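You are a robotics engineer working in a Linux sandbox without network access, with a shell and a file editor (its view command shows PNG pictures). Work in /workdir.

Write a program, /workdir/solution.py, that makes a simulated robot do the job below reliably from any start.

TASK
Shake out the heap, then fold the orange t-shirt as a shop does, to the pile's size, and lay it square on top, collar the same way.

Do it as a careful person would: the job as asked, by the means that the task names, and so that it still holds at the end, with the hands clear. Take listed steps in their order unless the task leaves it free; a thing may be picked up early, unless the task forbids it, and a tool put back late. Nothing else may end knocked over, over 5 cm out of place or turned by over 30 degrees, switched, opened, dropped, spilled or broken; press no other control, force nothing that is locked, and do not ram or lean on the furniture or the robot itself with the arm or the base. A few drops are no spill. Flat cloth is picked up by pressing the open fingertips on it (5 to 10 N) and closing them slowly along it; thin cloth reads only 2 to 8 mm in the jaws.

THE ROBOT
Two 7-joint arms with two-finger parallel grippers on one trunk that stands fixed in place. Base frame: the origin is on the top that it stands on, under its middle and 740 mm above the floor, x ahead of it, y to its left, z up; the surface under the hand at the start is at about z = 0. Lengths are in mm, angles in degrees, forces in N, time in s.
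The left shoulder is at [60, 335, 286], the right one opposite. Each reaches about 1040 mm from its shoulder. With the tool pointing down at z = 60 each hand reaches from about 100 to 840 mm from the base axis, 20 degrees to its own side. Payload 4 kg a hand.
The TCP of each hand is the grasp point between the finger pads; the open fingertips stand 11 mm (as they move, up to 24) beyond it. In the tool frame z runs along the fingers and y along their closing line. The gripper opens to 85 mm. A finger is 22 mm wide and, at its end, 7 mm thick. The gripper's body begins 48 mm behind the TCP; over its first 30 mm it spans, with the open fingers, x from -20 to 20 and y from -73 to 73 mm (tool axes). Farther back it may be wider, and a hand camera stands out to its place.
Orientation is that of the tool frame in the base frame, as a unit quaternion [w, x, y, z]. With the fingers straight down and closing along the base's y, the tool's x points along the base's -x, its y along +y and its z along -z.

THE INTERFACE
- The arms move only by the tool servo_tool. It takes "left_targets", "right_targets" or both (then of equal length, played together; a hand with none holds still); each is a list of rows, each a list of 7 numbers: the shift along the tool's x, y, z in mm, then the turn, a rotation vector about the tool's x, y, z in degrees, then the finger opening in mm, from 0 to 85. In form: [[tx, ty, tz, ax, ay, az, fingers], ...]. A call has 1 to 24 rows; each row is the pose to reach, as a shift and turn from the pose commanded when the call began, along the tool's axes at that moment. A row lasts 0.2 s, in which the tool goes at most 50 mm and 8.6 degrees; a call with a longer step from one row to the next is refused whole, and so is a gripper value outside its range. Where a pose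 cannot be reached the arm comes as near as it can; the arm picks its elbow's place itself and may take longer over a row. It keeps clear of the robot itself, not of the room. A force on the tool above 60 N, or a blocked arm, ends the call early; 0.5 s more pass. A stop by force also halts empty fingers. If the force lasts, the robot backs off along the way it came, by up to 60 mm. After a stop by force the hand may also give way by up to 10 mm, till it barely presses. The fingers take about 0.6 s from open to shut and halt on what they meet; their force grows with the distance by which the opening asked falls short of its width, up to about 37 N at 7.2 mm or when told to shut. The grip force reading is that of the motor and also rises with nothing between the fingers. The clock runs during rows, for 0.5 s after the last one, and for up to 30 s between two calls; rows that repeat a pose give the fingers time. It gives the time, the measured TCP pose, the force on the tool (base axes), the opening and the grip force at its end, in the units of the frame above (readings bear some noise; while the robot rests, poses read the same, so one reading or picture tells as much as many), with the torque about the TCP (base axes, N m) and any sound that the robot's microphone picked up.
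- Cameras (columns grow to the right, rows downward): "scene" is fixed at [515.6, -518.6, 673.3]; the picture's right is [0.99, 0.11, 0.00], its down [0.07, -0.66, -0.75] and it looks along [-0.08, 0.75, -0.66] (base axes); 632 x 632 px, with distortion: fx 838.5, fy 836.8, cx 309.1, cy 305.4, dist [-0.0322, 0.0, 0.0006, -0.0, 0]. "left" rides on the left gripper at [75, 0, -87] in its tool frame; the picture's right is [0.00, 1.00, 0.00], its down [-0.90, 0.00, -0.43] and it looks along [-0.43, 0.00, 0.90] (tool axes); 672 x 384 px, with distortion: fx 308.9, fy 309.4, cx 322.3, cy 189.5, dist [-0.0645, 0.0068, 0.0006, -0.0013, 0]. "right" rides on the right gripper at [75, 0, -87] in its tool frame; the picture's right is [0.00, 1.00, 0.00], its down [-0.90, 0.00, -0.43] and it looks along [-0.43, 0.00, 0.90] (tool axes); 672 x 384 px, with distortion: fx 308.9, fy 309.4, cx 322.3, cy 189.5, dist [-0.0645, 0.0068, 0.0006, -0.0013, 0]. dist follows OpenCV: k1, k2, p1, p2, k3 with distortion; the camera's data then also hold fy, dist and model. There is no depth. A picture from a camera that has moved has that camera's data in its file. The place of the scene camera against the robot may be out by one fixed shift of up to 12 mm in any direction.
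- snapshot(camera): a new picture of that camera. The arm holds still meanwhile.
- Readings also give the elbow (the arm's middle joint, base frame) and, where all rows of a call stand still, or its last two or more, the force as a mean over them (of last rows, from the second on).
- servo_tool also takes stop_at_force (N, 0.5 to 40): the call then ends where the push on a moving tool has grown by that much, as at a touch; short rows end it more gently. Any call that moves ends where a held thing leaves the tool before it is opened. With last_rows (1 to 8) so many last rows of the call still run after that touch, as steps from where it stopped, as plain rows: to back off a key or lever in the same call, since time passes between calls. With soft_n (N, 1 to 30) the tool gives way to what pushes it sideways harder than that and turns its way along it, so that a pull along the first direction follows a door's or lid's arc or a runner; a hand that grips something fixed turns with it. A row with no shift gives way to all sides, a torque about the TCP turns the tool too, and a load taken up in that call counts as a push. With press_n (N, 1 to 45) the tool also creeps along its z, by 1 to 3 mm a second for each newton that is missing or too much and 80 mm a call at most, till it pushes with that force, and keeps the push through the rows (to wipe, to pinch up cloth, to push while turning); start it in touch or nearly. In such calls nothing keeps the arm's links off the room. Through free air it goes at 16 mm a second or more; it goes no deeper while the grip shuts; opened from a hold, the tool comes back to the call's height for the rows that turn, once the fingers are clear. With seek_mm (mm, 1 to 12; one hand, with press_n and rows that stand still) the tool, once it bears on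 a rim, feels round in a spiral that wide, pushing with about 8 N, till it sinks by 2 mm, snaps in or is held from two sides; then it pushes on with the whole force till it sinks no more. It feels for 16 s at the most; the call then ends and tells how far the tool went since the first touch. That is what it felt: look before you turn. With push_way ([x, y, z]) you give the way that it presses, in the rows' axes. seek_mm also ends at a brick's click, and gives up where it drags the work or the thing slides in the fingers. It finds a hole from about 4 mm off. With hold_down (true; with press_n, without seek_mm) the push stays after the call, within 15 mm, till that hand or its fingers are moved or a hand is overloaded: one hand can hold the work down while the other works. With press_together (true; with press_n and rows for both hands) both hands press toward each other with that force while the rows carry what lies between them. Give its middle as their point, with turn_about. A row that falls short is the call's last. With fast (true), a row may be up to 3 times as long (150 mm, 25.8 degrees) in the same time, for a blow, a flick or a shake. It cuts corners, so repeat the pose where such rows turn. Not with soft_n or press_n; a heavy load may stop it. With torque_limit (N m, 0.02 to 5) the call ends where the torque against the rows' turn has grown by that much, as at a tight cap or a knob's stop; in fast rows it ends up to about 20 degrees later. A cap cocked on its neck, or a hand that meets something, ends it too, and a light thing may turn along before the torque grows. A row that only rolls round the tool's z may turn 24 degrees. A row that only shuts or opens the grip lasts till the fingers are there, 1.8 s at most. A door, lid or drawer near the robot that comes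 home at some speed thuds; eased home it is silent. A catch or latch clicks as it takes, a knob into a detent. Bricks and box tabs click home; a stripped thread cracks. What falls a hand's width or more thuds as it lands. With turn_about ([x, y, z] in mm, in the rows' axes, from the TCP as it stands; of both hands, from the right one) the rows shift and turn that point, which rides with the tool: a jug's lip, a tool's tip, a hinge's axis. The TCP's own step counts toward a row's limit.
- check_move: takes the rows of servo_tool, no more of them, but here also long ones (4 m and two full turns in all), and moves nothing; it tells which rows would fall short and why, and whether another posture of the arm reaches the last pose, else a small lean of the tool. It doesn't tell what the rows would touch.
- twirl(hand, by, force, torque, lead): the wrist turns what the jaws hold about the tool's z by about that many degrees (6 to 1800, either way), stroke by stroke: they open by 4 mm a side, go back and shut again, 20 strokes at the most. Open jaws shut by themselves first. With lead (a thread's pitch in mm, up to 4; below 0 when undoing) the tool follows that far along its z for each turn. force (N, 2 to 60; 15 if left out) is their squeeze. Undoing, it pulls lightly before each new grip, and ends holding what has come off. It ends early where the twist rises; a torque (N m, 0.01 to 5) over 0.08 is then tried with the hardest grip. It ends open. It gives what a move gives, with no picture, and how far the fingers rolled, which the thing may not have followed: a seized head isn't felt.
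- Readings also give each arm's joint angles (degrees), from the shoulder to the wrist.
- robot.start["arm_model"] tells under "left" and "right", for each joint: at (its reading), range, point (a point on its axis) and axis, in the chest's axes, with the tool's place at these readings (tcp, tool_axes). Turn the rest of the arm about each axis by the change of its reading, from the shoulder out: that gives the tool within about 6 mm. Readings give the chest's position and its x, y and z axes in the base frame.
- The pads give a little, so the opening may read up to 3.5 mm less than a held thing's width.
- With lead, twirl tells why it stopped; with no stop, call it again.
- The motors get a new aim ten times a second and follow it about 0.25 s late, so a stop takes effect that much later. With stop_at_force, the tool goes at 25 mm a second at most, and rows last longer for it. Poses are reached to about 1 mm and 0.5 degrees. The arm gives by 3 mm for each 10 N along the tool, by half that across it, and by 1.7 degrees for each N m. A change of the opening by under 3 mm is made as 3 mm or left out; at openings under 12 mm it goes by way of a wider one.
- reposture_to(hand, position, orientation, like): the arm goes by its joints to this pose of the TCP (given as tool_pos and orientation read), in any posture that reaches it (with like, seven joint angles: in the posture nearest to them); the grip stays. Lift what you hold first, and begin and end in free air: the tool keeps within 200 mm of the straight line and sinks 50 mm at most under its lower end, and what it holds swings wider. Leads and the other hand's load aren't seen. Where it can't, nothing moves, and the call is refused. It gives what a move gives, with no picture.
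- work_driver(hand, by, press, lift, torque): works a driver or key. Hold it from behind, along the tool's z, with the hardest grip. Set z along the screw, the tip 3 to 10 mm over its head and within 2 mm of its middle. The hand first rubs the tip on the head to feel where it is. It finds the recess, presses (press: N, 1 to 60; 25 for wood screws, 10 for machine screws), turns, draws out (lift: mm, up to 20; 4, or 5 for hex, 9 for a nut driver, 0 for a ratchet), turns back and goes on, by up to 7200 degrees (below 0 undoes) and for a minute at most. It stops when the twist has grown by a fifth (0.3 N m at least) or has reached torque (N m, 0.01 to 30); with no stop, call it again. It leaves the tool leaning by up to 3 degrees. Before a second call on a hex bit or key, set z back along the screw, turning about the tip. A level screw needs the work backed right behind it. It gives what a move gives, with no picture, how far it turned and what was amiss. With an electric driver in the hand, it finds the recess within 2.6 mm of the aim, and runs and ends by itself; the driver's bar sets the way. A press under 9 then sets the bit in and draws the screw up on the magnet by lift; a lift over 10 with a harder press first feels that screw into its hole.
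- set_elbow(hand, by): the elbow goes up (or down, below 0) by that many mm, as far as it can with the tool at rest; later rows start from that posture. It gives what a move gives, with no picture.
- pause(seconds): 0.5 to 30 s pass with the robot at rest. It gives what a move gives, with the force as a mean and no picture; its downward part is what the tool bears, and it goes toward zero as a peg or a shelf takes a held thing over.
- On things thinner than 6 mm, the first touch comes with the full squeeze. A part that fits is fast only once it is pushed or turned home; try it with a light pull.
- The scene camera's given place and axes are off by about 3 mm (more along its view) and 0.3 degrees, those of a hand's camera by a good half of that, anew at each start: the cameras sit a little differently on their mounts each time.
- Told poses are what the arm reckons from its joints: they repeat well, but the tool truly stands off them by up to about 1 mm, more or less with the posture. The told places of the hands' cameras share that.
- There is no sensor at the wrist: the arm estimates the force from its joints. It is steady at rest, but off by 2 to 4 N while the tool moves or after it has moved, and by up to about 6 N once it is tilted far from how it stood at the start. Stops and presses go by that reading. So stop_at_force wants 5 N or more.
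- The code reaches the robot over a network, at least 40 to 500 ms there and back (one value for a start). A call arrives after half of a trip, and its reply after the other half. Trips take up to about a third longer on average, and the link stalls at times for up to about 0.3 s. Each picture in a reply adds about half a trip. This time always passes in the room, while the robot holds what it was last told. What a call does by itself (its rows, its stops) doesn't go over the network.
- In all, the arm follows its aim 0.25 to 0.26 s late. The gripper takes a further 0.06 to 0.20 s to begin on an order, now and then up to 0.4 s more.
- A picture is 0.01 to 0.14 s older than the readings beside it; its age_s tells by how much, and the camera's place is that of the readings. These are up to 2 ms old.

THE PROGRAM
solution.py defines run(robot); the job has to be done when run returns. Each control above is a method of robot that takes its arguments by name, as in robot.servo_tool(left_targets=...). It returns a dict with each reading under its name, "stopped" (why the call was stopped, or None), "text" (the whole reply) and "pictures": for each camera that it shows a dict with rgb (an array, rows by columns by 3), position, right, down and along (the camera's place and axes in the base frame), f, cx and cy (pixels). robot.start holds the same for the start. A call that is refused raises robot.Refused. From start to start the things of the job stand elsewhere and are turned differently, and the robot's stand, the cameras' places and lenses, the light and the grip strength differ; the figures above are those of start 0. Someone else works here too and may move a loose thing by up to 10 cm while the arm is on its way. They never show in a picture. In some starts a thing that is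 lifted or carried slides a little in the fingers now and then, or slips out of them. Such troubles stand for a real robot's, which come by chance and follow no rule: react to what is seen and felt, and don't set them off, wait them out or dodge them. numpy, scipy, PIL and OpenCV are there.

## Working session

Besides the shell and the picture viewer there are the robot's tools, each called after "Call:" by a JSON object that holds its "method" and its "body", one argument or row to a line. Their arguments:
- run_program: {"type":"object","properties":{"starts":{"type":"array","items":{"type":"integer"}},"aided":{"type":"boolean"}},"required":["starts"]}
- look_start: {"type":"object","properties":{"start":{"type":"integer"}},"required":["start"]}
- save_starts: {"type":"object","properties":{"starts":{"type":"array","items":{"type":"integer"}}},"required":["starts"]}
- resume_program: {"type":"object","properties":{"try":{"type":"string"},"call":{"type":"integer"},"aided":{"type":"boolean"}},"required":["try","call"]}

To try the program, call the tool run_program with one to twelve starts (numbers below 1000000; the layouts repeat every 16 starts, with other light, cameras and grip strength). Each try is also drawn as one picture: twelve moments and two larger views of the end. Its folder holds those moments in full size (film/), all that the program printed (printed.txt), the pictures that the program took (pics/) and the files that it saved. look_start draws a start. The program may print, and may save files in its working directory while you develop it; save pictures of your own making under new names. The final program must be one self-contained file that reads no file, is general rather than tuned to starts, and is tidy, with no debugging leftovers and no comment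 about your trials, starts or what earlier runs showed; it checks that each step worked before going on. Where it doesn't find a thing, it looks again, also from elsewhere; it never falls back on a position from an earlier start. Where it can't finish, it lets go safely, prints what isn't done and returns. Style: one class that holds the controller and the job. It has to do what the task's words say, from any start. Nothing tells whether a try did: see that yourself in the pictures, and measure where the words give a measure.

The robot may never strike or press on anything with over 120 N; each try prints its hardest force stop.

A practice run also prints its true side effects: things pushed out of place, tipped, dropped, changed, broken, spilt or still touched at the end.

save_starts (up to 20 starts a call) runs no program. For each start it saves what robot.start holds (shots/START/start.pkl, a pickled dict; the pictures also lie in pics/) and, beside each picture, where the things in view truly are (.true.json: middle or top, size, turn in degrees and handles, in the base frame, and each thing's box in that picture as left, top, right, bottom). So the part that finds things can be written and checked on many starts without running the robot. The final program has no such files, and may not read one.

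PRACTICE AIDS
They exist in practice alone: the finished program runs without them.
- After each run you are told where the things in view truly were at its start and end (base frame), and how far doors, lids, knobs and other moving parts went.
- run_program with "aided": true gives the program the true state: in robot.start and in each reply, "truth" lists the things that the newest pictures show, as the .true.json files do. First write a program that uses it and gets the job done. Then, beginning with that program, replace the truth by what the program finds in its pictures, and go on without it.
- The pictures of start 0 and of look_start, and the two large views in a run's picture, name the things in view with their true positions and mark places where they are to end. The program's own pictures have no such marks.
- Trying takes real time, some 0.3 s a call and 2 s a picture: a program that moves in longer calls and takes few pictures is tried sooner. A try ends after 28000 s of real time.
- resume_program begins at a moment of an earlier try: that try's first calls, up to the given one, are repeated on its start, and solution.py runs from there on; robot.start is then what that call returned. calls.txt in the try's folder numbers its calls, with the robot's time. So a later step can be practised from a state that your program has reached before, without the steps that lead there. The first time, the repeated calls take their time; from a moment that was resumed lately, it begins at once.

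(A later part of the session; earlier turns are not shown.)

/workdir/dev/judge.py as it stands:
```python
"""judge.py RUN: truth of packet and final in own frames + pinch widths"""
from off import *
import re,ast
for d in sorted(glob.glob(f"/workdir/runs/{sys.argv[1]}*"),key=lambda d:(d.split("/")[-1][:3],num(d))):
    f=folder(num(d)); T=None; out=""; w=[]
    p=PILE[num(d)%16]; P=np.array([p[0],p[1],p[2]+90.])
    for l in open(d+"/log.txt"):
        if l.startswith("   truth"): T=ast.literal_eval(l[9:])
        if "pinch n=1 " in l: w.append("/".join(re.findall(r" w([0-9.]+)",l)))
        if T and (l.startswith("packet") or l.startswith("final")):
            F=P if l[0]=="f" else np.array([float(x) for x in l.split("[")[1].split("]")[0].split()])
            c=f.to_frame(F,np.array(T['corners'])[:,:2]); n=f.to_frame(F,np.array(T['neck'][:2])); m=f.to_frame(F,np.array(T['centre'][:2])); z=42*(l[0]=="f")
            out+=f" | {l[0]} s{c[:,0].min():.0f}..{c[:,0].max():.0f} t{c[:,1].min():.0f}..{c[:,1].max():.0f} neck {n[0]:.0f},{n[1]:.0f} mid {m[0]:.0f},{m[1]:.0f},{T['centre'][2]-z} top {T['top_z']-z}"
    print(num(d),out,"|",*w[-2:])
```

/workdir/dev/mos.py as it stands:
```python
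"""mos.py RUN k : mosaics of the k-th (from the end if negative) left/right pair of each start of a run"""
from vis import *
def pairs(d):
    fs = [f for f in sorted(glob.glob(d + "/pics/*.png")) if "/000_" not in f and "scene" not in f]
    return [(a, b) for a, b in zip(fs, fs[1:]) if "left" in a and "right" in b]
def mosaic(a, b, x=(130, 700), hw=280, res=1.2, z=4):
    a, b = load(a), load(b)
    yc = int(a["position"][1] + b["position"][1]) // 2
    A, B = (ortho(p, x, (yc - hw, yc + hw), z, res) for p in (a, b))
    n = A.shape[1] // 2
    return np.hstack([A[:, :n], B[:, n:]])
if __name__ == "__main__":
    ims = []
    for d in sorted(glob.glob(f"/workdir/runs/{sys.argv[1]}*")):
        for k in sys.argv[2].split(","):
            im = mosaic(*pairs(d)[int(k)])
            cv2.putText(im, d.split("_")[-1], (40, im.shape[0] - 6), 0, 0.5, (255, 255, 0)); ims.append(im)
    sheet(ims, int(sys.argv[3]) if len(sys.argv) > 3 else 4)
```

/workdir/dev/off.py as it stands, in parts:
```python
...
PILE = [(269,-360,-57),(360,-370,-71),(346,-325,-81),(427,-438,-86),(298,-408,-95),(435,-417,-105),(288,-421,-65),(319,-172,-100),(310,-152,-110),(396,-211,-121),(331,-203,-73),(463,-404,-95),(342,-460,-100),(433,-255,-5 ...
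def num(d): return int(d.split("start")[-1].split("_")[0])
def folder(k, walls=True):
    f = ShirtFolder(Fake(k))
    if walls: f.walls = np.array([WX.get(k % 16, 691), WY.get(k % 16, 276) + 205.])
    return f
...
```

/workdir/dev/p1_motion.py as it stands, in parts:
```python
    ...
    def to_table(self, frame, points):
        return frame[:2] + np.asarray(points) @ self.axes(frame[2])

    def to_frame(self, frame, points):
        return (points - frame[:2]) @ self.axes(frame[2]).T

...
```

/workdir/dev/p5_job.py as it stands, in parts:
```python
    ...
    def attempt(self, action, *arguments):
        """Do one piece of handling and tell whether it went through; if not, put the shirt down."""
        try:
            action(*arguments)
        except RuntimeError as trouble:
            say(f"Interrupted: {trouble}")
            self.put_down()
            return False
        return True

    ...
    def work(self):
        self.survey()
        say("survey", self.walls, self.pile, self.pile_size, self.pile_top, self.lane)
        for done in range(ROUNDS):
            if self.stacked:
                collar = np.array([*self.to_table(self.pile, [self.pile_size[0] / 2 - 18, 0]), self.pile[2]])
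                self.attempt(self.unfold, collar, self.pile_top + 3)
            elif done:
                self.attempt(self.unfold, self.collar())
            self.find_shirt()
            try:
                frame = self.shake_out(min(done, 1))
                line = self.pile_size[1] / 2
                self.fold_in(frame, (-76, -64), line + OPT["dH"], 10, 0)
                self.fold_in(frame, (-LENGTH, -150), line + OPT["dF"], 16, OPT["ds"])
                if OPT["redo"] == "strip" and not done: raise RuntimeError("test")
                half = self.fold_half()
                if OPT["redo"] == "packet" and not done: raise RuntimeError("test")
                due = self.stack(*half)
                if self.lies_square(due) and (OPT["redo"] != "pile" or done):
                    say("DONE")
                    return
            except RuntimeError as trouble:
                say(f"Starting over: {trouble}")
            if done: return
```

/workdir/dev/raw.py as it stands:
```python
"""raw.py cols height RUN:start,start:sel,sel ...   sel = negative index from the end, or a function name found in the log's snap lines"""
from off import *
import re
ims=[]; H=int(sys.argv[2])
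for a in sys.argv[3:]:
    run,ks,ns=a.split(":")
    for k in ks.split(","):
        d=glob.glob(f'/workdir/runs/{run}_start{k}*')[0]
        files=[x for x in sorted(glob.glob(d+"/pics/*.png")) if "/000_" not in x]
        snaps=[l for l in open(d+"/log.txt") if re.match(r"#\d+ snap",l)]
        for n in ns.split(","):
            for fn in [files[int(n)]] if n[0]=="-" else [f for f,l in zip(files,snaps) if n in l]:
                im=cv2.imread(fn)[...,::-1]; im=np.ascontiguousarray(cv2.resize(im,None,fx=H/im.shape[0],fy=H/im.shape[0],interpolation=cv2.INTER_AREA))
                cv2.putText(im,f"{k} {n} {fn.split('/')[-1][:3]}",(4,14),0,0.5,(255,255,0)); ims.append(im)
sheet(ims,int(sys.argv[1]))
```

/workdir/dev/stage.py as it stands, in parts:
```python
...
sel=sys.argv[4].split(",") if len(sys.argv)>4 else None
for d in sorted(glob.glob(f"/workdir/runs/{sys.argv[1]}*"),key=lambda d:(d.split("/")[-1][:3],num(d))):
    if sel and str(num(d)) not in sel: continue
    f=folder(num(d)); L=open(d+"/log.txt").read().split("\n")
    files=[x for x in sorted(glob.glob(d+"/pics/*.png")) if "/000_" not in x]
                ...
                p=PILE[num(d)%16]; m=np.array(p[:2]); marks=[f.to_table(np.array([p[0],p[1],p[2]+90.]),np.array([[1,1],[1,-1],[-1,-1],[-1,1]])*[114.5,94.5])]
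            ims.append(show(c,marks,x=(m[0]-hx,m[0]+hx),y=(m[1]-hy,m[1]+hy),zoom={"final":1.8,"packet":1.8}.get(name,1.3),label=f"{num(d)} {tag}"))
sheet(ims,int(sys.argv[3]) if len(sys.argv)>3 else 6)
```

Call:
{"method": "run_program", "body": {
  "starts": [112,113,114,115,116,117,118,119,120,121,122,125],
  "aided": true
}}

```text
start 112: the program ran to its end; ended at 211 s after 102 calls; force stops 0; side effects: none; picture: runs/017_start112/film.png
truly, at the start (base frame, mm): orange t-shirt middle [576.0, -36.0, 32.0], its own corners (two of the hem, then the upper outer ends) [[497.0, -29.0, 1.0], [570.0, -32.0, 1.0], [611.0, -141.0, 1.0], [532.0, 48.0, 1.0]], the middle of its top edge [656.0, -70.0, 5.0], 21% lying open; yellow plug middle [436.0, 276.0, 6.0], turned -179.0 degrees; yellow plug middle [394.0, 276.0, 6.0], turned -1.0 degrees; blue plug middle [361.0, 276.0, 6.0], turned -179.0 degrees; blue plug middle [319.0, 276.0, 6.0], turned -1.0 degrees; folded orange t-shirt middle [269.0, -360.0, 31.0], turned -57.0 degrees; black plug middle [286.0, 276.0, 6.0], turned -179.0 degrees; folded orange t-shirt middle [274.0, -355.0, 10.0], turned -60.0 degrees; yellow lead middle [415.0, 358.0, 3.0]; black plug middle [244.0, 276.0, 6.0], turned -1.0 degrees; blue lead middle [340.0, 358.0, 3.0]; red plug middle [211.0, 276.0, 6.0], turned -179.0 degrees; black lead middle [265.0, 358.0, 3.0]; red plug middle [169.0, 276.0, 6.0], turned -1.0 degrees
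truly, at the end (base frame, mm): orange t-shirt middle [261.0, -367.0, 57.0], its own corners (two of the hem, then the upper outer ends) [[329.0, -318.0, 57.0], [336.0, -363.0, 47.0], [236.0, -354.0, 56.0], [294.0, -371.0, 55.0]], the middle of its top edge [358.0, -307.0, 45.0], 26% lying open; folded orange t-shirt middle [274.0, -355.0, 10.0], turned -60.0 degrees

start 113: the program ran to its end; ended at 164 s after 74 calls; force stops 0; side effects: none; picture: runs/017_start113/film.png
truly, at the start (base frame, mm): orange t-shirt middle [531.0, -15.0, 32.0], its own corners (two of the hem, then the upper outer ends) [[452.0, -10.0, 1.0], [525.0, -11.0, 1.0], [568.0, -120.0, 1.0], [486.0, 68.0, 1.0]], the middle of its top edge [612.0, -48.0, 5.0], 21% lying open; yellow plug middle [436.0, 276.0, 6.0], turned -179.0 degrees; yellow plug middle [394.0, 276.0, 6.0], turned -1.0 degrees; blue plug middle [361.0, 276.0, 6.0], turned -179.0 degrees; blue plug middle [319.0, 276.0, 6.0], turned -1.0 degrees; black plug middle [286.0, 276.0, 6.0], turned -179.0 degrees; folded orange t-shirt middle [360.0, -370.0, 31.0], turned -71.0 degrees; yellow lead middle [415.0, 358.0, 3.0]; blue lead middle [340.0, 358.0, 3.0]; black plug middle [244.0, 276.0, 6.0], turned -1.0 degrees; folded orange t-shirt middle [369.0, -360.0, 10.0], turned -73.0 degrees; red plug middle [211.0, 276.0, 6.0], turned -179.0 degrees; black lead middle [265.0, 358.0, 3.0]; red plug middle [169.0, 276.0, 6.0], turned -1.0 degrees; red lead middle [190.0, 358.0, 3.0]
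truly, at the end (base frame, mm): orange t-shirt middle [186.0, 2.0, 41.0], its own corners (two of the hem, then the upper outer ends) [[195.0, 19.0, 6.0], [223.0, -67.0, 2.0], [158.0, -61.0, 9.0], [213.0, 61.0, 41.0]], the middle of its top edge [186.0, -14.0, 79.0], 16% lying open; red plug middle [169.0, 276.0, 6.0], turned -1.0 degrees; red plug middle [211.0, 276.0, 6.0], turned -179.0 degrees; black plug middle [244.0, 276.0, 6.0], turned -1.0 degrees; black plug middle [286.0, 276.0, 6.0], turned -179.0 degrees; blue plug middle [319.0, 276.0, 6.0], turned -1.0 degrees; blue plug middle [361.0, 276.0, 6.0], turned -179.0 degrees; yellow plug middle [394.0, 276.0, 6.0], turned -1.0 degrees; red lead middle [190.0, 358.0, 3.0]; yellow plug middle [436.0, 276.0, 6.0], turned -179.0 degrees; black lead middle [265.0, 358.0, 3.0]; blue lead middle [340.0, 358.0, 3.0]; folded orange t-shirt middle [360.0, -370.0, 31.0], turned -71.0 degrees; folded orange t-shirt middle [369.0, -360.0, 10.0], turned -73.0 degrees; yellow lead middle [415.0, 358.0, 3.0]

start 114: the program ran to its end; ended at 183 s after 89 calls; force stops 0; side effects: none; picture: runs/017_start114/film.png
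truly, at the start (base frame, mm): orange t-shirt middle [597.0, 95.0, 32.0], its own corners (two of the hem, then the upper outer ends) [[520.0, 117.0, 1.0], [592.0, 100.0, 1.0], [611.0, -15.0, 1.0], [570.0, 186.0, 1.0]], the middle of its top edge [669.0, 46.0, 5.0], 21% lying open; yellow plug middle [486.0, 326.0, 6.0], turned -179.0 degrees; yellow plug middle [444.0, 326.0, 6.0], turned -1.0 degrees; blue plug middle [411.0, 326.0, 6.0], turned -179.0 degrees; yellow lead middle [465.0, 408.0, 3.0]; blue plug middle [369.0, 326.0, 6.0], turned -1.0 degrees; blue lead middle [390.0, 408.0, 3.0]; folded orange t-shirt middle [346.0, -325.0, 31.0], turned -81.0 degrees; folded orange t-shirt middle [357.0, -314.0, 10.0], turned -84.0 degrees
truly, at the end (base frame, mm): orange t-shirt middle [341.0, -321.0, 55.0], its own corners (two of the hem, then the upper outer ends) [[433.0, -280.0, 46.0], [435.0, -315.0, 56.0], [324.0, -299.0, 47.0], [377.0, -343.0, 55.0]], the middle of its top edge [455.0, -309.0, 52.0], 26% lying open; folded orange t-shirt middle [346.0, -325.0, 31.0], turned -81.0 degrees

start 115: the program ran to its end; ended at 521 s after 253 calls; force stops 0; side effects: none; picture: runs/017_start115/film.png
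truly, at the start (base frame, mm): orange t-shirt middle [562.0, -39.0, 32.0], its own corners (two of the hem, then the upper outer ends) [[483.0, -28.0, 1.0], [556.0, -35.0, 1.0], [590.0, -146.0, 1.0], [523.0, 47.0, 1.0]], the middle of its top edge [640.0, -78.0, 5.0], 21% lying open; yellow plug middle [436.0, 276.0, 6.0], turned -179.0 degrees; yellow plug middle [394.0, 276.0, 6.0], turned -1.0 degrees; yellow lead middle [415.0, 358.0, 3.0]; blue plug middle [361.0, 276.0, 6.0], turned -179.0 degrees; blue plug middle [319.0, 276.0, 6.0], turned -1.0 degrees; blue lead middle [340.0, 358.0, 3.0]; black plug middle [286.0, 276.0, 6.0], turned -179.0 degrees; black plug middle [244.0, 276.0, 6.0], turned -1.0 degrees; black lead middle [265.0, 358.0, 3.0]; red plug middle [211.0, 276.0, 6.0], turned -179.0 degrees; folded orange t-shirt middle [427.0, -438.0, 31.0], turned -86.0 degrees; folded orange t-shirt middle [439.0, -431.0, 10.0], turned -88.0 degrees; red lead middle [190.0, 358.0, 3.0]; red plug middle [169.0, 276.0, 6.0], turned -1.0 degrees
truly, at the end (base frame, mm): orange t-shirt middle [579.0, 13.0, 11.0], its own corners (two of the hem, then the upper outer ends) [[452.0, -99.0, 2.0], [590.0, -225.0, 2.0], [558.0, 32.0, 15.0], [578.0, 206.0, 12.0]], the middle of its top edge [618.0, 129.0, 7.0], 52% lying open; folded orange t-shirt middle [427.0, -438.0, 31.0], turned -86.0 degrees; folded orange t-shirt middle [439.0, -431.0, 10.0], turned -88.0 degrees

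start 116: the program ran to its end; ended at 178 s after 91 calls; force stops 0; side effects: none; picture: runs/017_start116/film.png
truly, at the start (base frame, mm): orange t-shirt middle [557.0, -21.0, 32.0], its own corners (two of the hem, then the upper outer ends) [[478.0, -21.0, 1.0], [551.0, -17.0, 1.0], [602.0, -122.0, 1.0], [506.0, 59.0, 1.0]], the middle of its top edge [640.0, -48.0, 5.0], 21% lying open; yellow plug middle [436.0, 276.0, 6.0], turned -179.0 degrees; yellow plug middle [394.0, 276.0, 6.0], turned -1.0 degrees; blue plug middle [361.0, 276.0, 6.0], turned -179.0 degrees; blue plug middle [319.0, 276.0, 6.0], turned -1.0 degrees; black plug middle [286.0, 276.0, 6.0], turned -179.0 degrees; yellow lead middle [415.0, 358.0, 3.0]; blue lead middle [340.0, 358.0, 3.0]; black lead middle [265.0, 358.0, 3.0]; folded orange t-shirt middle [298.0, -408.0, 31.0], turned -95.0 degrees; folded orange t-shirt middle [308.0, -409.0, 10.0], turned -97.0 degrees
truly, at the end (base frame, mm): orange t-shirt middle [290.0, -406.0, 56.0], its own corners (two of the hem, then the upper outer ends) [[378.0, -393.0, 46.0], [375.0, -411.0, 53.0], [281.0, -392.0, 46.0], [311.0, -427.0, 61.0]], the middle of its top edge [406.0, -423.0, 43.0], 27% lying open

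start 117: the program ran to its end; ended at 204 s after 89 calls; force stops 0; side effects: none; picture: runs/017_start117/film.png
truly, at the start (base frame, mm): orange t-shirt middle [561.0, 63.0, 32.0], its own corners (two of the hem, then the upper outer ends) [[481.0, 55.0, 1.0], [554.0, 66.0, 1.0], [614.0, -34.0, 1.0], [503.0, 138.0, 1.0]], the middle of its top edge [645.0, 43.0, 5.0], 21% lying open; yellow plug middle [436.0, 276.0, 6.0], turned -179.0 degrees; yellow plug middle [394.0, 276.0, 6.0], turned -1.0 degrees; blue plug middle [361.0, 276.0, 6.0], turned -179.0 degrees; blue plug middle [319.0, 276.0, 6.0], turned -1.0 degrees; black plug middle [286.0, 276.0, 6.0], turned -179.0 degrees; folded orange t-shirt middle [435.0, -417.0, 31.0], turned -105.0 degrees; yellow lead middle [415.0, 358.0, 3.0]; black plug middle [244.0, 276.0, 6.0], turned -1.0 degrees; blue lead middle [340.0, 358.0, 3.0]; folded orange t-shirt middle [444.0, -417.0, 10.0], turned -107.0 degrees; red plug middle [211.0, 276.0, 6.0], turned -179.0 degrees; black lead middle [265.0, 358.0, 3.0]; red plug middle [169.0, 276.0, 6.0], turned -1.0 degrees
truly, at the end (base frame, mm): orange t-shirt middle [423.0, -409.0, 58.0], its own corners (two of the hem, then the upper outer ends) [[504.0, -409.0, 45.0], [483.0, -442.0, 47.0], [421.0, -386.0, 55.0], [459.0, -446.0, 66.0]], the middle of its top edge [518.0, -445.0, 43.0], 25% lying open; folded orange t-shirt middle [435.0, -417.0, 31.0], turned -105.0 degrees; folded orange t-shirt middle [444.0, -417.0, 10.0], turned -107.0 degrees

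start 118: the program ran to its end; ended at 194 s after 91 calls; force stops 0; side effects: none; picture: runs/017_start118/film.png
truly, at the start (base frame, mm): orange t-shirt middle [513.0, -63.0, 32.0], its own corners (two of the hem, then the upper outer ends) [[439.0, -92.0, 1.0], [506.0, -62.0, 1.0], [590.0, -142.0, 1.0], [437.0, -7.0, 1.0]], the middle of its top edge [600.0, -59.0, 5.0], 21% lying open; yellow plug middle [436.0, 226.0, 6.0], turned -179.0 degrees; yellow plug middle [394.0, 226.0, 6.0], turned -1.0 degrees; folded orange t-shirt middle [288.0, -421.0, 31.0], turned -65.0 degrees; blue plug middle [361.0, 226.0, 6.0], turned -179.0 degrees; folded orange t-shirt middle [295.0, -415.0, 10.0], turned -68.0 degrees; blue plug middle [319.0, 226.0, 6.0], turned -1.0 degrees; black plug middle [286.0, 226.0, 6.0], turned -179.0 degrees; yellow lead middle [415.0, 308.0, 3.0]; blue lead middle [340.0, 308.0, 3.0]; black lead middle [265.0, 308.0, 3.0]
truly, at the end (base frame, mm): orange t-shirt middle [281.0, -421.0, 57.0], its own corners (two of the hem, then the upper outer ends) [[353.0, -359.0, 47.0], [371.0, -396.0, 49.0], [263.0, -408.0, 48.0], [336.0, -428.0, 70.0]], the middle of its top edge [379.0, -376.0, 48.0], 25% lying open; folded orange t-shirt middle [288.0, -421.0, 31.0], turned -65.0 degrees

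start 119: the program ran to its end; ended at 343 s after 162 calls; force stops 0; side effects: none; picture: runs/017_start119/film.png
truly, at the start (base frame, mm): orange t-shirt middle [602.0, 296.0, 32.0], its own corners (two of the hem, then the upper outer ends) [[525.0, 273.0, 1.0], [594.0, 298.0, 1.0], [673.0, 211.0, 1.0], [530.0, 358.0, 1.0]], the middle of its top edge [689.0, 294.0, 5.0], 21% lying open; blue plug middle [411.0, 526.0, 6.0], turned -179.0 degrees; yellow plug middle [444.0, 526.0, 6.0], turned -1.0 degrees; blue plug middle [369.0, 526.0, 6.0], turned -1.0 degrees; yellow plug middle [486.0, 526.0, 6.0], turned -179.0 degrees; black plug middle [336.0, 526.0, 6.0], turned -179.0 degrees; blue lead middle [390.0, 608.0, 3.0]; yellow lead middle [465.0, 608.0, 3.0]; folded orange t-shirt middle [319.0, -172.0, 31.0], turned -100.0 degrees; black plug middle [294.0, 526.0, 6.0], turned -1.0 degrees; black lead middle [315.0, 608.0, 3.0]; folded orange t-shirt middle [329.0, -175.0, 10.0], turned -102.0 degrees; red plug middle [261.0, 526.0, 6.0], turned -179.0 degrees; red plug middle [219.0, 526.0, 6.0], turned -1.0 degrees; red lead middle [240.0, 608.0, 3.0]
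truly, at the end (base frame, mm): orange t-shirt middle [401.0, 198.0, 12.0], its own corners (two of the hem, then the upper outer ends) [[602.0, 210.0, 3.0], [596.0, 137.0, 9.0], [314.0, 234.0, 28.0], [308.0, 176.0, 13.0]], the middle of its top edge [207.0, 204.0, 4.0], 46% lying open; folded orange t-shirt middle [319.0, -172.0, 31.0], turned -100.0 degrees; folded orange t-shirt middle [329.0, -175.0, 10.0], turned -102.0 degrees

start 120: the program ran to its end; ended at 313 s after 143 calls; force stops 0; side effects: none; picture: runs/017_start120/film.png
truly, at the start (base frame, mm): orange t-shirt middle [470.0, 251.0, 32.0], its own corners (two of the hem, then the upper outer ends) [[393.0, 229.0, 1.0], [463.0, 253.0, 1.0], [540.0, 165.0, 1.0], [399.0, 314.0, 1.0]], the middle of its top edge [557.0, 247.0, 5.0], 20% lying open; yellow plug middle [336.0, 476.0, 6.0], turned -179.0 degrees; yellow lead middle [315.0, 558.0, 3.0]; folded orange t-shirt middle [310.0, -152.0, 31.0], turned -110.0 degrees; yellow plug middle [294.0, 476.0, 6.0], turned -1.0 degrees; folded orange t-shirt middle [319.0, -149.0, 10.0], turned -113.0 degrees; blue plug middle [261.0, 476.0, 6.0], turned -179.0 degrees; blue plug middle [219.0, 476.0, 6.0], turned -1.0 degrees
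truly, at the end (base frame, mm): orange t-shirt middle [301.0, -153.0, 56.0], its own corners (two of the hem, then the upper outer ends) [[400.0, -153.0, 46.0], [367.0, -199.0, 54.0], [297.0, -150.0, 46.0], [317.0, -182.0, 65.0]], the middle of its top edge [405.0, -195.0, 51.0], 27% lying open; folded orange t-shirt middle [310.0, -152.0, 31.0], turned -110.0 degrees; folded orange t-shirt middle [319.0, -149.0, 10.0], turned -113.0 degrees

start 121: the program ran to its end; ended at 208 s after 90 calls; force stops 0; side effects: none; picture: runs/017_start121/film.png
truly, at the start (base frame, mm): orange t-shirt middle [544.0, 249.0, 32.0], its own corners (two of the hem, then the upper outer ends) [[465.0, 254.0, 1.0], [538.0, 253.0, 1.0], [581.0, 144.0, 1.0], [499.0, 332.0, 1.0]], the middle of its top edge [625.0, 216.0, 5.0], 21% lying open; folded orange t-shirt middle [396.0, -211.0, 31.0], turned -121.0 degrees; folded orange t-shirt middle [404.0, -208.0, 10.0], turned -123.0 degrees; yellow plug middle [394.0, 476.0, 6.0], turned -1.0 degrees; yellow plug middle [436.0, 476.0, 6.0], turned -179.0 degrees; blue plug middle [361.0, 476.0, 6.0], turned -179.0 degrees; blue plug middle [319.0, 476.0, 6.0], turned -1.0 degrees; black plug middle [286.0, 476.0, 6.0], turned -179.0 degrees; yellow lead middle [415.0, 558.0, 3.0]; blue lead middle [340.0, 558.0, 3.0]; black lead middle [265.0, 558.0, 3.0]
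truly, at the end (base frame, mm): orange t-shirt middle [386.0, -205.0, 57.0], its own corners (two of the hem, then the upper outer ends) [[463.0, -249.0, 47.0], [445.0, -268.0, 44.0], [385.0, -185.0, 46.0], [391.0, -243.0, 56.0]], the middle of its top edge [486.0, -259.0, 43.0], 25% lying open; folded orange t-shirt middle [396.0, -211.0, 31.0], turned -121.0 degrees; folded orange t-shirt middle [404.0, -208.0, 10.0], turned -123.0 degrees

start 122: the program ran to its end; ended at 200 s after 91 calls; force stops 0; side effects: none; picture: runs/017_start122/film.png
truly, at the start (base frame, mm): orange t-shirt middle [466.0, 149.0, 32.0], its own corners (two of the hem, then the upper outer ends) [[389.0, 168.0, 1.0], [461.0, 154.0, 1.0], [485.0, 40.0, 1.0], [436.0, 239.0, 1.0]], the middle of its top edge [540.0, 103.0, 5.0], 21% lying open; folded orange t-shirt middle [331.0, -203.0, 31.0], turned -73.0 degrees; folded orange t-shirt middle [341.0, -192.0, 10.0], turned -76.0 degrees; yellow plug middle [386.0, 426.0, 6.0], turned -179.0 degrees; yellow lead middle [365.0, 508.0, 3.0]; yellow plug middle [344.0, 426.0, 6.0], turned -1.0 degrees; blue lead middle [290.0, 508.0, 3.0]; blue plug middle [269.0, 426.0, 6.0], turned -1.0 degrees; black plug middle [236.0, 426.0, 6.0], turned -179.0 degrees; black lead middle [215.0, 508.0, 3.0]
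truly, at the end (base frame, mm): orange t-shirt middle [324.0, -202.0, 56.0], its own corners (two of the hem, then the upper outer ends) [[396.0, -160.0, 48.0], [413.0, -196.0, 52.0], [306.0, -188.0, 46.0], [380.0, -208.0, 60.0]], the middle of its top edge [432.0, -173.0, 43.0], 27% lying open

start 125: the program ran to its end; ended at 192 s after 91 calls; force stops 0; side effects: none; picture: runs/017_start125/film.png
truly, at the start (base frame, mm): orange t-shirt middle [574.0, 130.0, 32.0], its own corners (two of the hem, then the upper outer ends) [[494.0, 134.0, 1.0], [568.0, 134.0, 1.0], [613.0, 26.0, 1.0], [527.0, 213.0, 1.0]], the middle of its top edge [655.0, 99.0, 5.0], 21% lying open; yellow plug middle [486.0, 426.0, 6.0], turned -179.0 degrees; yellow plug middle [444.0, 426.0, 6.0], turned -1.0 degrees; blue plug middle [411.0, 426.0, 6.0], turned -179.0 degrees; blue plug middle [369.0, 426.0, 6.0], turned -1.0 degrees; yellow lead middle [465.0, 508.0, 3.0]; folded orange t-shirt middle [433.0, -255.0, 31.0], turned -55.0 degrees; black plug middle [336.0, 426.0, 6.0], turned -179.0 degrees; blue lead middle [390.0, 508.0, 3.0]; folded orange t-shirt middle [438.0, -249.0, 10.0], turned -57.0 degrees; black lead middle [315.0, 508.0, 3.0]
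truly, at the end (base frame, mm): orange t-shirt middle [423.0, -261.0, 56.0], its own corners (two of the hem, then the upper outer ends) [[487.0, -185.0, 45.0], [511.0, -241.0, 48.0], [390.0, -254.0, 47.0], [464.0, -279.0, 56.0]], the middle of its top edge [518.0, -200.0, 43.0], 27% lying open; folded orange t-shirt middle [433.0, -255.0, 31.0], turned -55.0 degrees; folded orange t-shirt middle [438.0, -249.0, 10.0], turned -57.0 degrees
```

```bash
cd /workdir/dev && cat > rep.py <<'E'
"""rep.py RUN: one-line-per-event compact report"""
from off import *
import re,ast
for d in sorted(glob.glob(f"/workdir/runs/{sys.argv[1]}*"),key=lambda d:(d.split("/")[-1][:3],num(d))):
    f=folder(num(d)); T=None; out=[]; p=PILE[num(d)%16]; P=np.array([p[0],p[1],p[2]+90.]); w=""
    for l in open(d+"/log.txt"):
        l=l.rstrip(); tag=l.split(" ")[0]; N=[float(x) for x in re.findall(r"-?\d+\.?\d*",l)]
        if l.startswith("   truth"): T=ast.literal_eval(l[9:])
        if "carry_to_pile/pinch n=1 " in l: out.append("w"+"/".join(re.findall(r" w([0-9.]+)",l)))
        if "STOP" in l and "changed by as much" not in l: out.append("\n     "+l.split(" ")[0]+" "+l.split(" ")[4]+" "+re.sub(r"hand out of reach, approached as far as the arm can|; the commanded.*","",l[l.index("STOP"):])[:130]+"\n    ")
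        if tag=="hem": out.append("h" if "None" not in l else "e")
        if tag=="open": out.append(f"open {N[3]:.0f}x{N[4]:.0f}")
        if tag=="flap": out.append("f")
        if tag=="strip": out.append("strip "+",".join(f"{a+b:.0f}" for a,b in zip(N[5::2],N[6::2])))
        if tag=="packet": out.append(f"| packet {N[3]:.0f}x{N[4]:.0f}"+(f" top {T['top_z']}" if T else ""))
        if tag=="final":
            out.append(f"| final {','.join(f'{x:.0f}' for x in N)}")
            if T: n=f.to_frame(P,np.array(T['neck'][:2])); out.append(f"neck {n[0]:.0f},{n[1]:.0f} top {T['top_z']-42}")
        if tag=="survey": S=np.array(N[2:5])
        if tag=="aligned":
            A=f.to_frame(P,f.to_table(S,np.array(N).reshape(-1,2))); s=sorted(A[[1,3],0]); t=sorted(A[[4,5],1]); out.append(f"s{s[0]:.0f}..{s[1]:.0f} t{t[0]:.0f}..{t[1]:.0f} = {s[1]-s[0]:.0f}x{t[1]-t[0]:.0f}")
        if tag in("Interrupted:","Starting","DONE","Not") or "Error" in tag: out.append("<"+l[:70]+">")
    print(num(d),*out)
E
python rep.py 017; python stage.py 017 final 5
```

```text
112 e <Interrupted: the cloth was missed> e h open 435x308 f f f f strip 154,168,180,176,166 | packet 222x194 top 38 w6.7/6.4 | final 9,4,-4,1 neck 104,-4 top 44 <DONE> <KeyError: 'box'>
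113 e h open 437x306 f f f f <Starting over: test> 
     #69 unfold/bring_back/shake_and_lay STOP stopped in row 5 (left hand): the arm was blocked (upper arm on something outside)
     <Interrupted: stopped in row 5 (left hand): the arm was blocked (upper > 
     #72 put_down/bring_back/shake_and_lay STOP stopped in row 6 (left hand): the arm was blocked (upper arm on something outside)
     
     #74 attempt/put_down STOP stopped in row 4 (left hand): the arm was blocked (upper arm on something outside)
     <RuntimeError: stopped in row 4 (left hand): the arm was blocked (upper>
114 e h open 437x306 f f f f strip 156,172,184,176,164 | packet 216x190 top 39 w7.6/6.9 | final 10,7,-1,-6 neck 110,-1 top 44 <DONE> <KeyError: 'box'>
115 e h open 442x308 f f f f strip 164,178,179,170,158 | packet 218x188 top 40 w5.2/5.5 | final 1,3,-3,2 neck 104,11 top 41 e h h h h h e e h e <Starting over: the shirt did not come to lie open> <KeyError: 'box'>
116 e h open 440x306 f f f f strip 160,172,180,182,176 | packet 226x195 top 44 w6.0/6.8 | final 7,4,0,-3 neck 109,-6 top 41 <DONE> <KeyError: 'box'>
117 e h open 437x306 f f f f strip 156,171,177,173,168 | packet 215x185 top 40 w6.4/6.0 | final 7,2,-1,-6 neck 87,-6 top 40 <DONE> <KeyError: 'box'>
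118 e h open 445x312 f f f f strip 142,156,170,168,160 | packet 218x186 top 39 w8.0/6.4 | final -1,3,-3,-8 neck 101,2 top 45 <DONE> <KeyError: 'box'>
119 e h open 438x308 f f f f strip 156,166,178,172,158 <Starting over: test> e h h h open 438x290 f f f f strip 162,154,149,157,164 <Starting over: the sides are not folded to the pile's width> <KeyError: 'box'>
120 e h h h open 434x300 f f f f strip 168,180,180,170,156 <Interrupted: the cloth was missed> <Interrupted: the cloth was missed> | packet 222x202 top 47 w7.0/7.7 | final 10,6,-7,-6 neck 104,-8 top 44 <DONE> <KeyError: 'box'>
121 e h open 442x304 f f f f strip 162,170,178,176,168 | packet 218x196 top 46 w6.7/7.2 | final 10,2,-2,5 neck 102,5 top 45 <DONE> <KeyError: 'box'>
122 e h open 436x314 f f f f strip 162,172,184,178,172 | packet 220x195 top 38 w6.9/6.9 | final 9,4,-2,-2 neck 105,-1 top 40 <DONE> <KeyError: 'box'>
125 e h open 437x310 f f f f strip 158,170,190,181,167 | packet 220x199 top 40 w7.2/7.9 | final 7,4,1,-5 neck 101,-4 top 40 <DONE> <KeyError: 'box'>
```

View /tmp/v.png

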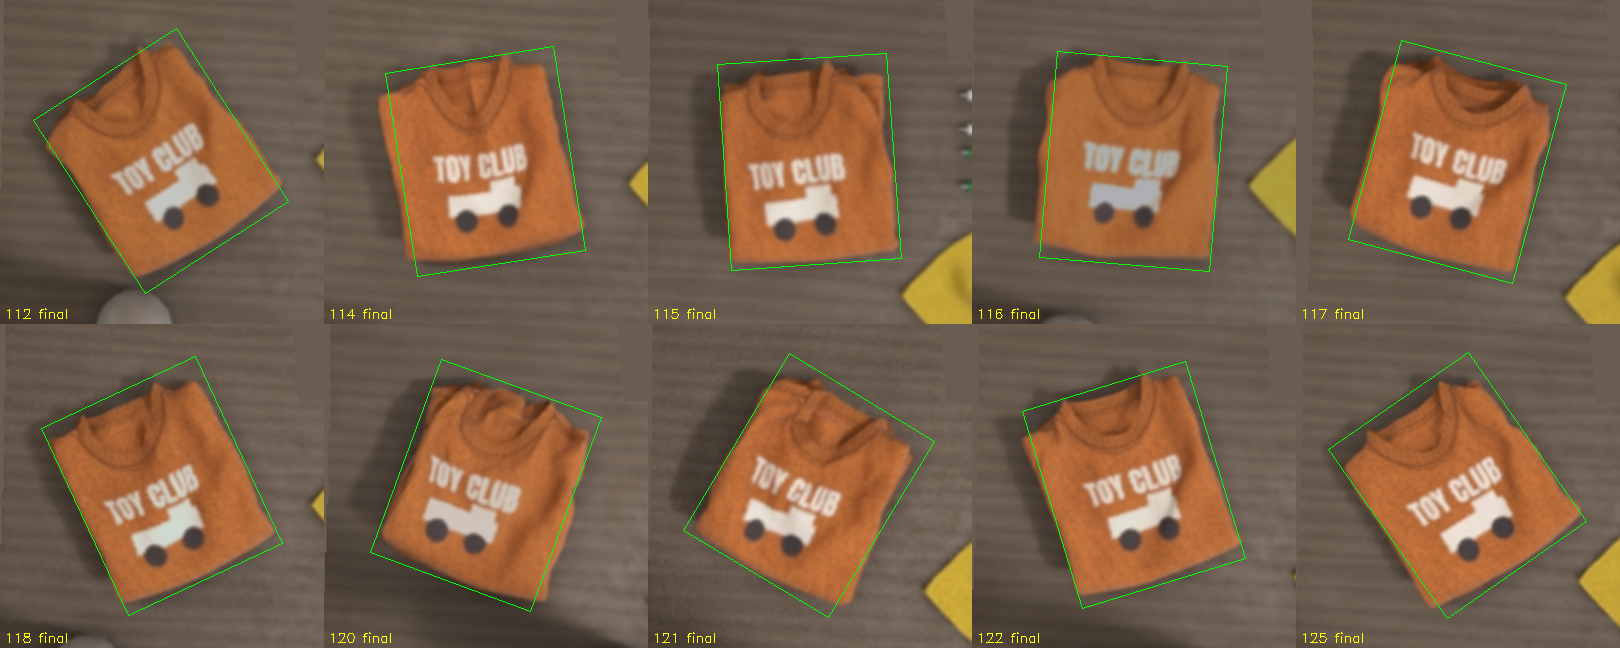

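```bash
cd /workdir/dev && python judge.py 017 | cut -c1-130; grep -E "^#(6[2-9]|7[0-4]) " ../runs/017_start113/log.txt | grep -v snap | sed -E 's/\[[0-9]+s t=[0-9.]+\] //; s/ F[-0-9,]+//g' | cut -c1-190;  python stage.py 017 packet 5; cp /tmp/v.png /tmp/v1.png; sed -i 's/.get(name,1.3)/.get(name,0.95)/' stage.py; python stage.py 017 hem,open,strip 8 115,119,120
```

```text
112  | p s-112..91 t-102..94 neck 100,-8 mid -16,-3,14 top 38 | f s-98..102 t-95..96 neck 104,-4 mid -11,-2,15 top 44 | 1.6/3.8 6.
113  | 2.7/2.7 0.0/2.3
114  | p s-104..105 t-98..96 neck 106,-10 mid -8,-1,14 top 39 | f s-94..93 t-96..101 neck 110,-1 mid -4,5,13 top 44 | 3.3/4.0 7.6/
115  | p s-102..109 t-90..93 neck 106,6 mid -9,-0,14 top 40 | f s-99..95 t-91..96 neck 104,11 mid -10,2,13 top 41 | 4.0/2.5 4.5/2.
116  | p s-107..95 t-95..90 neck 107,-14 mid -14,-4,14 top 44 | f s-97..95 t-90..98 neck 109,-6 mid -8,1,14 top 41 | 2.9/3.9 6.0/6
117  | p s-105..90 t-93..93 neck 100,-18 mid -12,-0,15 top 40 | f s-101..82 t-90..97 neck 87,-6 mid -14,5,16 top 40 | 2.8/2.4 6.4/
118  | p s-102..104 t-95..88 neck 102,5 mid -8,1,15 top 39 | f s-96..101 t-91..94 neck 101,2 mid -6,3,15 top 45 | 4.0/4.0 8.0/6.4
119  | 2.4/2.4 3.5/2.7
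120  | p s-102..105 t-101..91 neck 100,-10 mid -8,-1,15 top 47 | f s-95..95 t-104..97 neck 104,-8 mid -8,-4,14 top 44 | 3.5/3.5 7.
121  | p s-105..98 t-97..88 neck 104,1 mid -13,2,15 top 46 | f s-104..89 t-104..89 neck 102,5 mid -12,-0,15 top 45 | 3.2/3.5 6.7/7
122  | p s-107..91 t-100..89 neck 100,-8 mid -11,0,14 top 38 | f s-98..101 t-97..101 neck 105,-1 mid -6,3,14 top 40 | 4.3/4.3 6.9/
125  | p s-99..101 t-99..99 neck 102,-4 mid -11,-1,15 top 40 | f s-98..92 t-95..103 neck 101,-4 mid -12,1,14 top 40 | 2.5/3.6 7.2/
#63 servo attempt/unfold/pinch n=6 | 174,259,186 w31.5 E110,274,700 J52,10,-14,133,17,67,12 | 174,-8,90 w31.9 E204,-186,654 J47,29,-35,124,34,36,-16 
#64 servo attempt/unfold/pinch n=5 | 174,259,120 w31.5 E150,203,677 J56,22,-11,139,21,52,4 | 173,-8,25 w31.9 E208,-124,622 J56,37,-23,126,44,24,-26 
#65 servo attempt/unfold/pinch n=7 | 189,259,119 w0.0 E149,200,676 J58,22,-10,139,25,51,2 | 188,-7,25 w2.3 E194,-119,625 J59,37,-19,127,47,23,-29 
#66 servo attempt/unfold/pinch n=1 | 189,258,130 w0.0 E142,214,682 J57,20,-10,138,24,54,3 | 189,-8,36 w2.3 E196,-131,631 J57,35,-22,126,45,26,-27 
#67 servo attempt/unfold/bring_back n=15 | 296,265,502 w0.0 E38,363,705 J49,-5,2,82,26,113,52 | 297,-4,504 w2.3 E158,-274,691 J33,16,-39,54,17,110,25 
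#68 servo unfold/bring_back/shake_and_lay n=6 | 295,267,517 w0.0 E28,373,703 J47,-7,1,80,26,113,53 | 297,-4,519 w2.3 E166,-269,689 J33,17,-42,50,19,114,24 
#69 servo unfold/bring_back/shake_and_lay n=24 | 210,270,499 w0.0 E-39,429,683 J43,-19,-4,88,16,112,49 | 214,-4,500 w2.3 E122,-293,700 J37,10,-43,62,14,108,15 STOP stopped in row 5 (left han
#70 servo attempt/put_down/bring_back n=5 | 295,271,504 w0.0 E2,388,699 J41,-11,5,82,17,107,59 | 297,-4,504 w2.3 E160,-274,691 J33,16,-40,54,17,110,24 
#71 servo put_down/bring_back/shake_and_lay n=6 | 294,270,519 w0.0 E4,384,699 J40,-11,4,79,18,109,60 | 297,-4,520 w2.3 E163,-268,689 J34,17,-40,50,18,114,25 
#72 servo put_down/bring_back/shake_and_lay n=24 | 192,267,489 w0.0 E-62,431,676 J38,-22,-8,91,12,110,50 | 190,-4,494 w2.3 E109,-299,703 J39,8,-43,66,13,107,12 STOP stopped in row 6 (left ha
#73 servo attempt/put_down n=10 | 192,267,489 w0.0 E-62,431,676 J38,-22,-8,91,12,110,50 | 189,-4,102 w2.3 E186,-189,662 J50,27,-31,122,34,38,-16 
#74 servo attempt/put_down n=4 | 197,266,525 w30.0 E-78,429,671 J34,-24,-5,84,9,111,56 | 189,-4,143 w30.4 E172,-223,677 J46,22,-35,120,28,44,-10 STOP stopped in row 4 (left hand): the arm wa
```

View /tmp/v1.png

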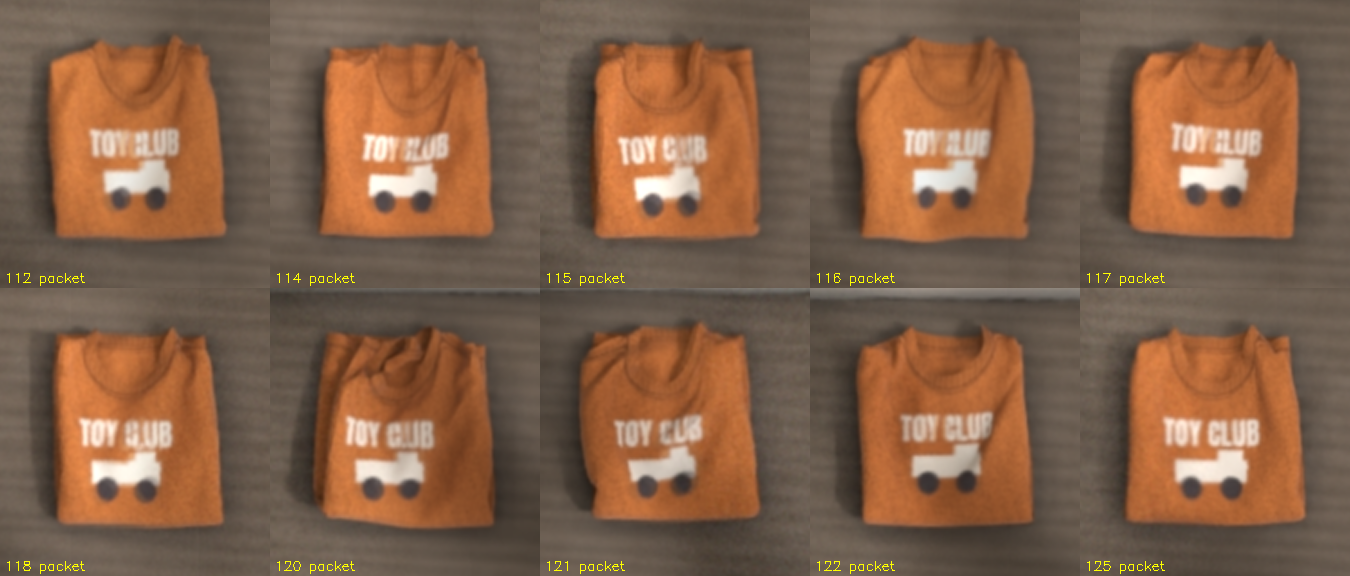

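View /tmp/v.png

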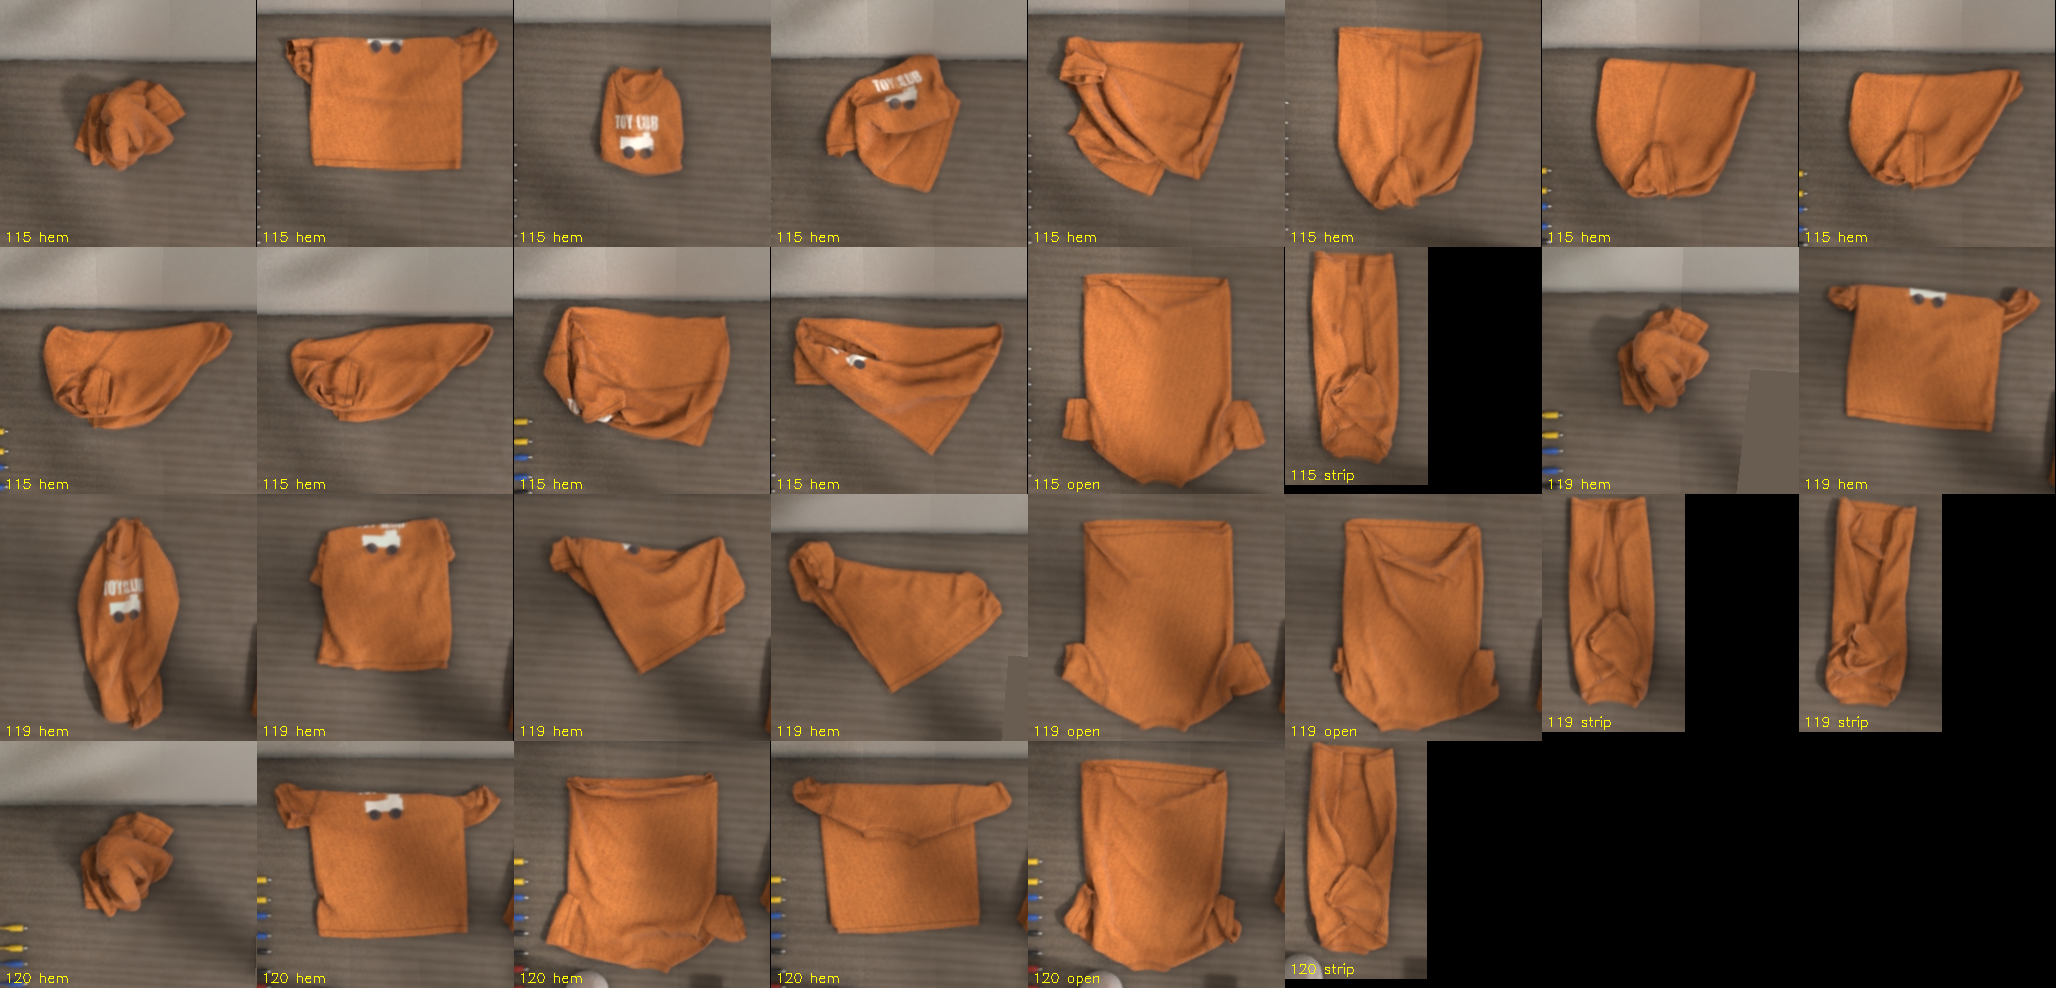

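```bash
cd /workdir/dev && grep -E "turn_collar" ../runs/017_start120/log.txt | sed -E 's/\[[0-9]+s t=[0-9.]+\] servo [a-z_\/]*\///; s/ [EJ][-0-9,]+//g' | cut -c1-190; for d in ../runs/01[67]*; do echo -n "${d##*start}: "; grep -E "turn_collar/pinch n=1 " $d/log.txt | grep -oE " w[0-9.]+" | tr -d '\n'; echo -n " ; "; done; echo; grep -E "pinch" ../runs/017_start112/log.txt | head -4 | sed -E 's/\[[0-9]+s t=[0-9.]+\] servo [a-z_\/]*\///; s/ [EJ][-0-9,]+//g'; python raw.py 4 220 017:112,114,119,120,121:turn_flaps
```

```text
#94 pinch n=6 | 162,301,92 F-1,-1,1 w31.7 | 133,148,92 F1,-1,0 w31.7 
#95 pinch n=5 | 163,300,32 F4,-1,16 w32.3 | 134,149,27 F0,-1,3 w32.0 
#96 pinch n=8 | 171,290,30 F-2,3,7 w0.0 | 143,158,28 F-2,-3,5 w3.8 
#97 pinch n=1 | 172,290,39 F-1,1,-1 w0.0 | 143,159,38 F0,-2,-2 w3.5 
#98 let_go n=8 | 160,305,102 F-2,2,-1 w25.9 | 128,144,103 F0,-1,-2 w26.2 
#105 pinch n=6 | 162,299,92 F-2,1,0 w36.5 | 137,152,91 F-1,-1,1 w36.8 
#106 pinch n=5 | 163,298,31 F0,0,14 w37.1 | 138,152,27 F0,-2,4 w36.8 
#107 pinch n=7 | 172,286,30 F-6,2,10 w0.0 | 148,164,29 F-1,-2,6 w3.2 
#108 pinch n=1 | 173,286,38 F-2,0,-1 w0.0 | 150,162,38 F0,0,-1 w3.2 
#109 let_go n=8 | 161,302,102 F-1,0,-1 w25.9 | 134,149,103 F0,0,-2 w26.2 
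#115 pinch n=6 | 161,293,92 F-2,-1,0 w40.0 | 139,157,91 F0,-1,-1 w40.0 
#116 pinch n=5 | 161,292,30 F0,-2,10 w41.3 | 139,157,26 F-1,0,2 w40.0 
#117 pinch n=7 | 170,281,29 F-3,4,14 w3.5 | 152,169,28 F-3,-3,5 w3.5 
#118 pinch n=1 | 173,281,36 F0,0,-2 w3.5 | 153,168,37 F0,-1,-1 w3.5 
#119 turn_collar n=23 | 510,271,53 F-2,0,0 w3.5 | 517,155,52 F0,-1,-2 w3.5 
#120 let_go n=7 | 529,292,116 F-2,-2,-2 w25.6 | 534,133,116 F0,-1,-2 w26.2 
100:  w2.4 w4.3 ; 101:  w3.8 w3.8 ; 102:  w2.8 w4.4 ; 103:  w3.2 w3.6 ; 104:  w2.0 w4.1 ; 105:  w1.1 w4.6 w3.0 w4.6 ; 106:  w4.8 w4.3 ; 108:  w2.9 w3.6 ; 96:  w2.7 w4.4 ; 97:  w4.5 w4.8 ; 98:  w2.9 w4.3 ; 99:  w3.3 w2.9 ; 112:  w1.6 w3.8 ; 113:  ; 114:  w3.3 w4.0 ; 115:  w3.2 w4.5 ; 116:  w2.9 w3.9 ; 117:  w2.8 w2.4 ; 118:  w4.0 w4.0 ; 119:  w4.9 w3.2 ; 120:  w0.0 w3.5 w0.0 w3.2 w3.5 w3.5 ; 121:  w3.2 w3.5 ; 122:  w4.3 w4.3 ; 125:  w2.5 w3.6 ; 
#12 pinch n=6 | 530,57,91 F-1,0,0 w32.0 | 622,-136,92 F1,-1,0 w32.3 
#13 pinch n=5 | 530,56,27 F1,2,4 w32.0 | 623,-136,29 F0,-1,5 w32.3 
#14 pinch n=7 | 537,44,28 F0,1,5 w0.0 | 618,-123,28 F2,-2,5 w5.1 
#15 pinch n=1 | 536,43,36 F0,0,0 w0.0 | 617,-123,37 F1,0,0 w5.1 
```

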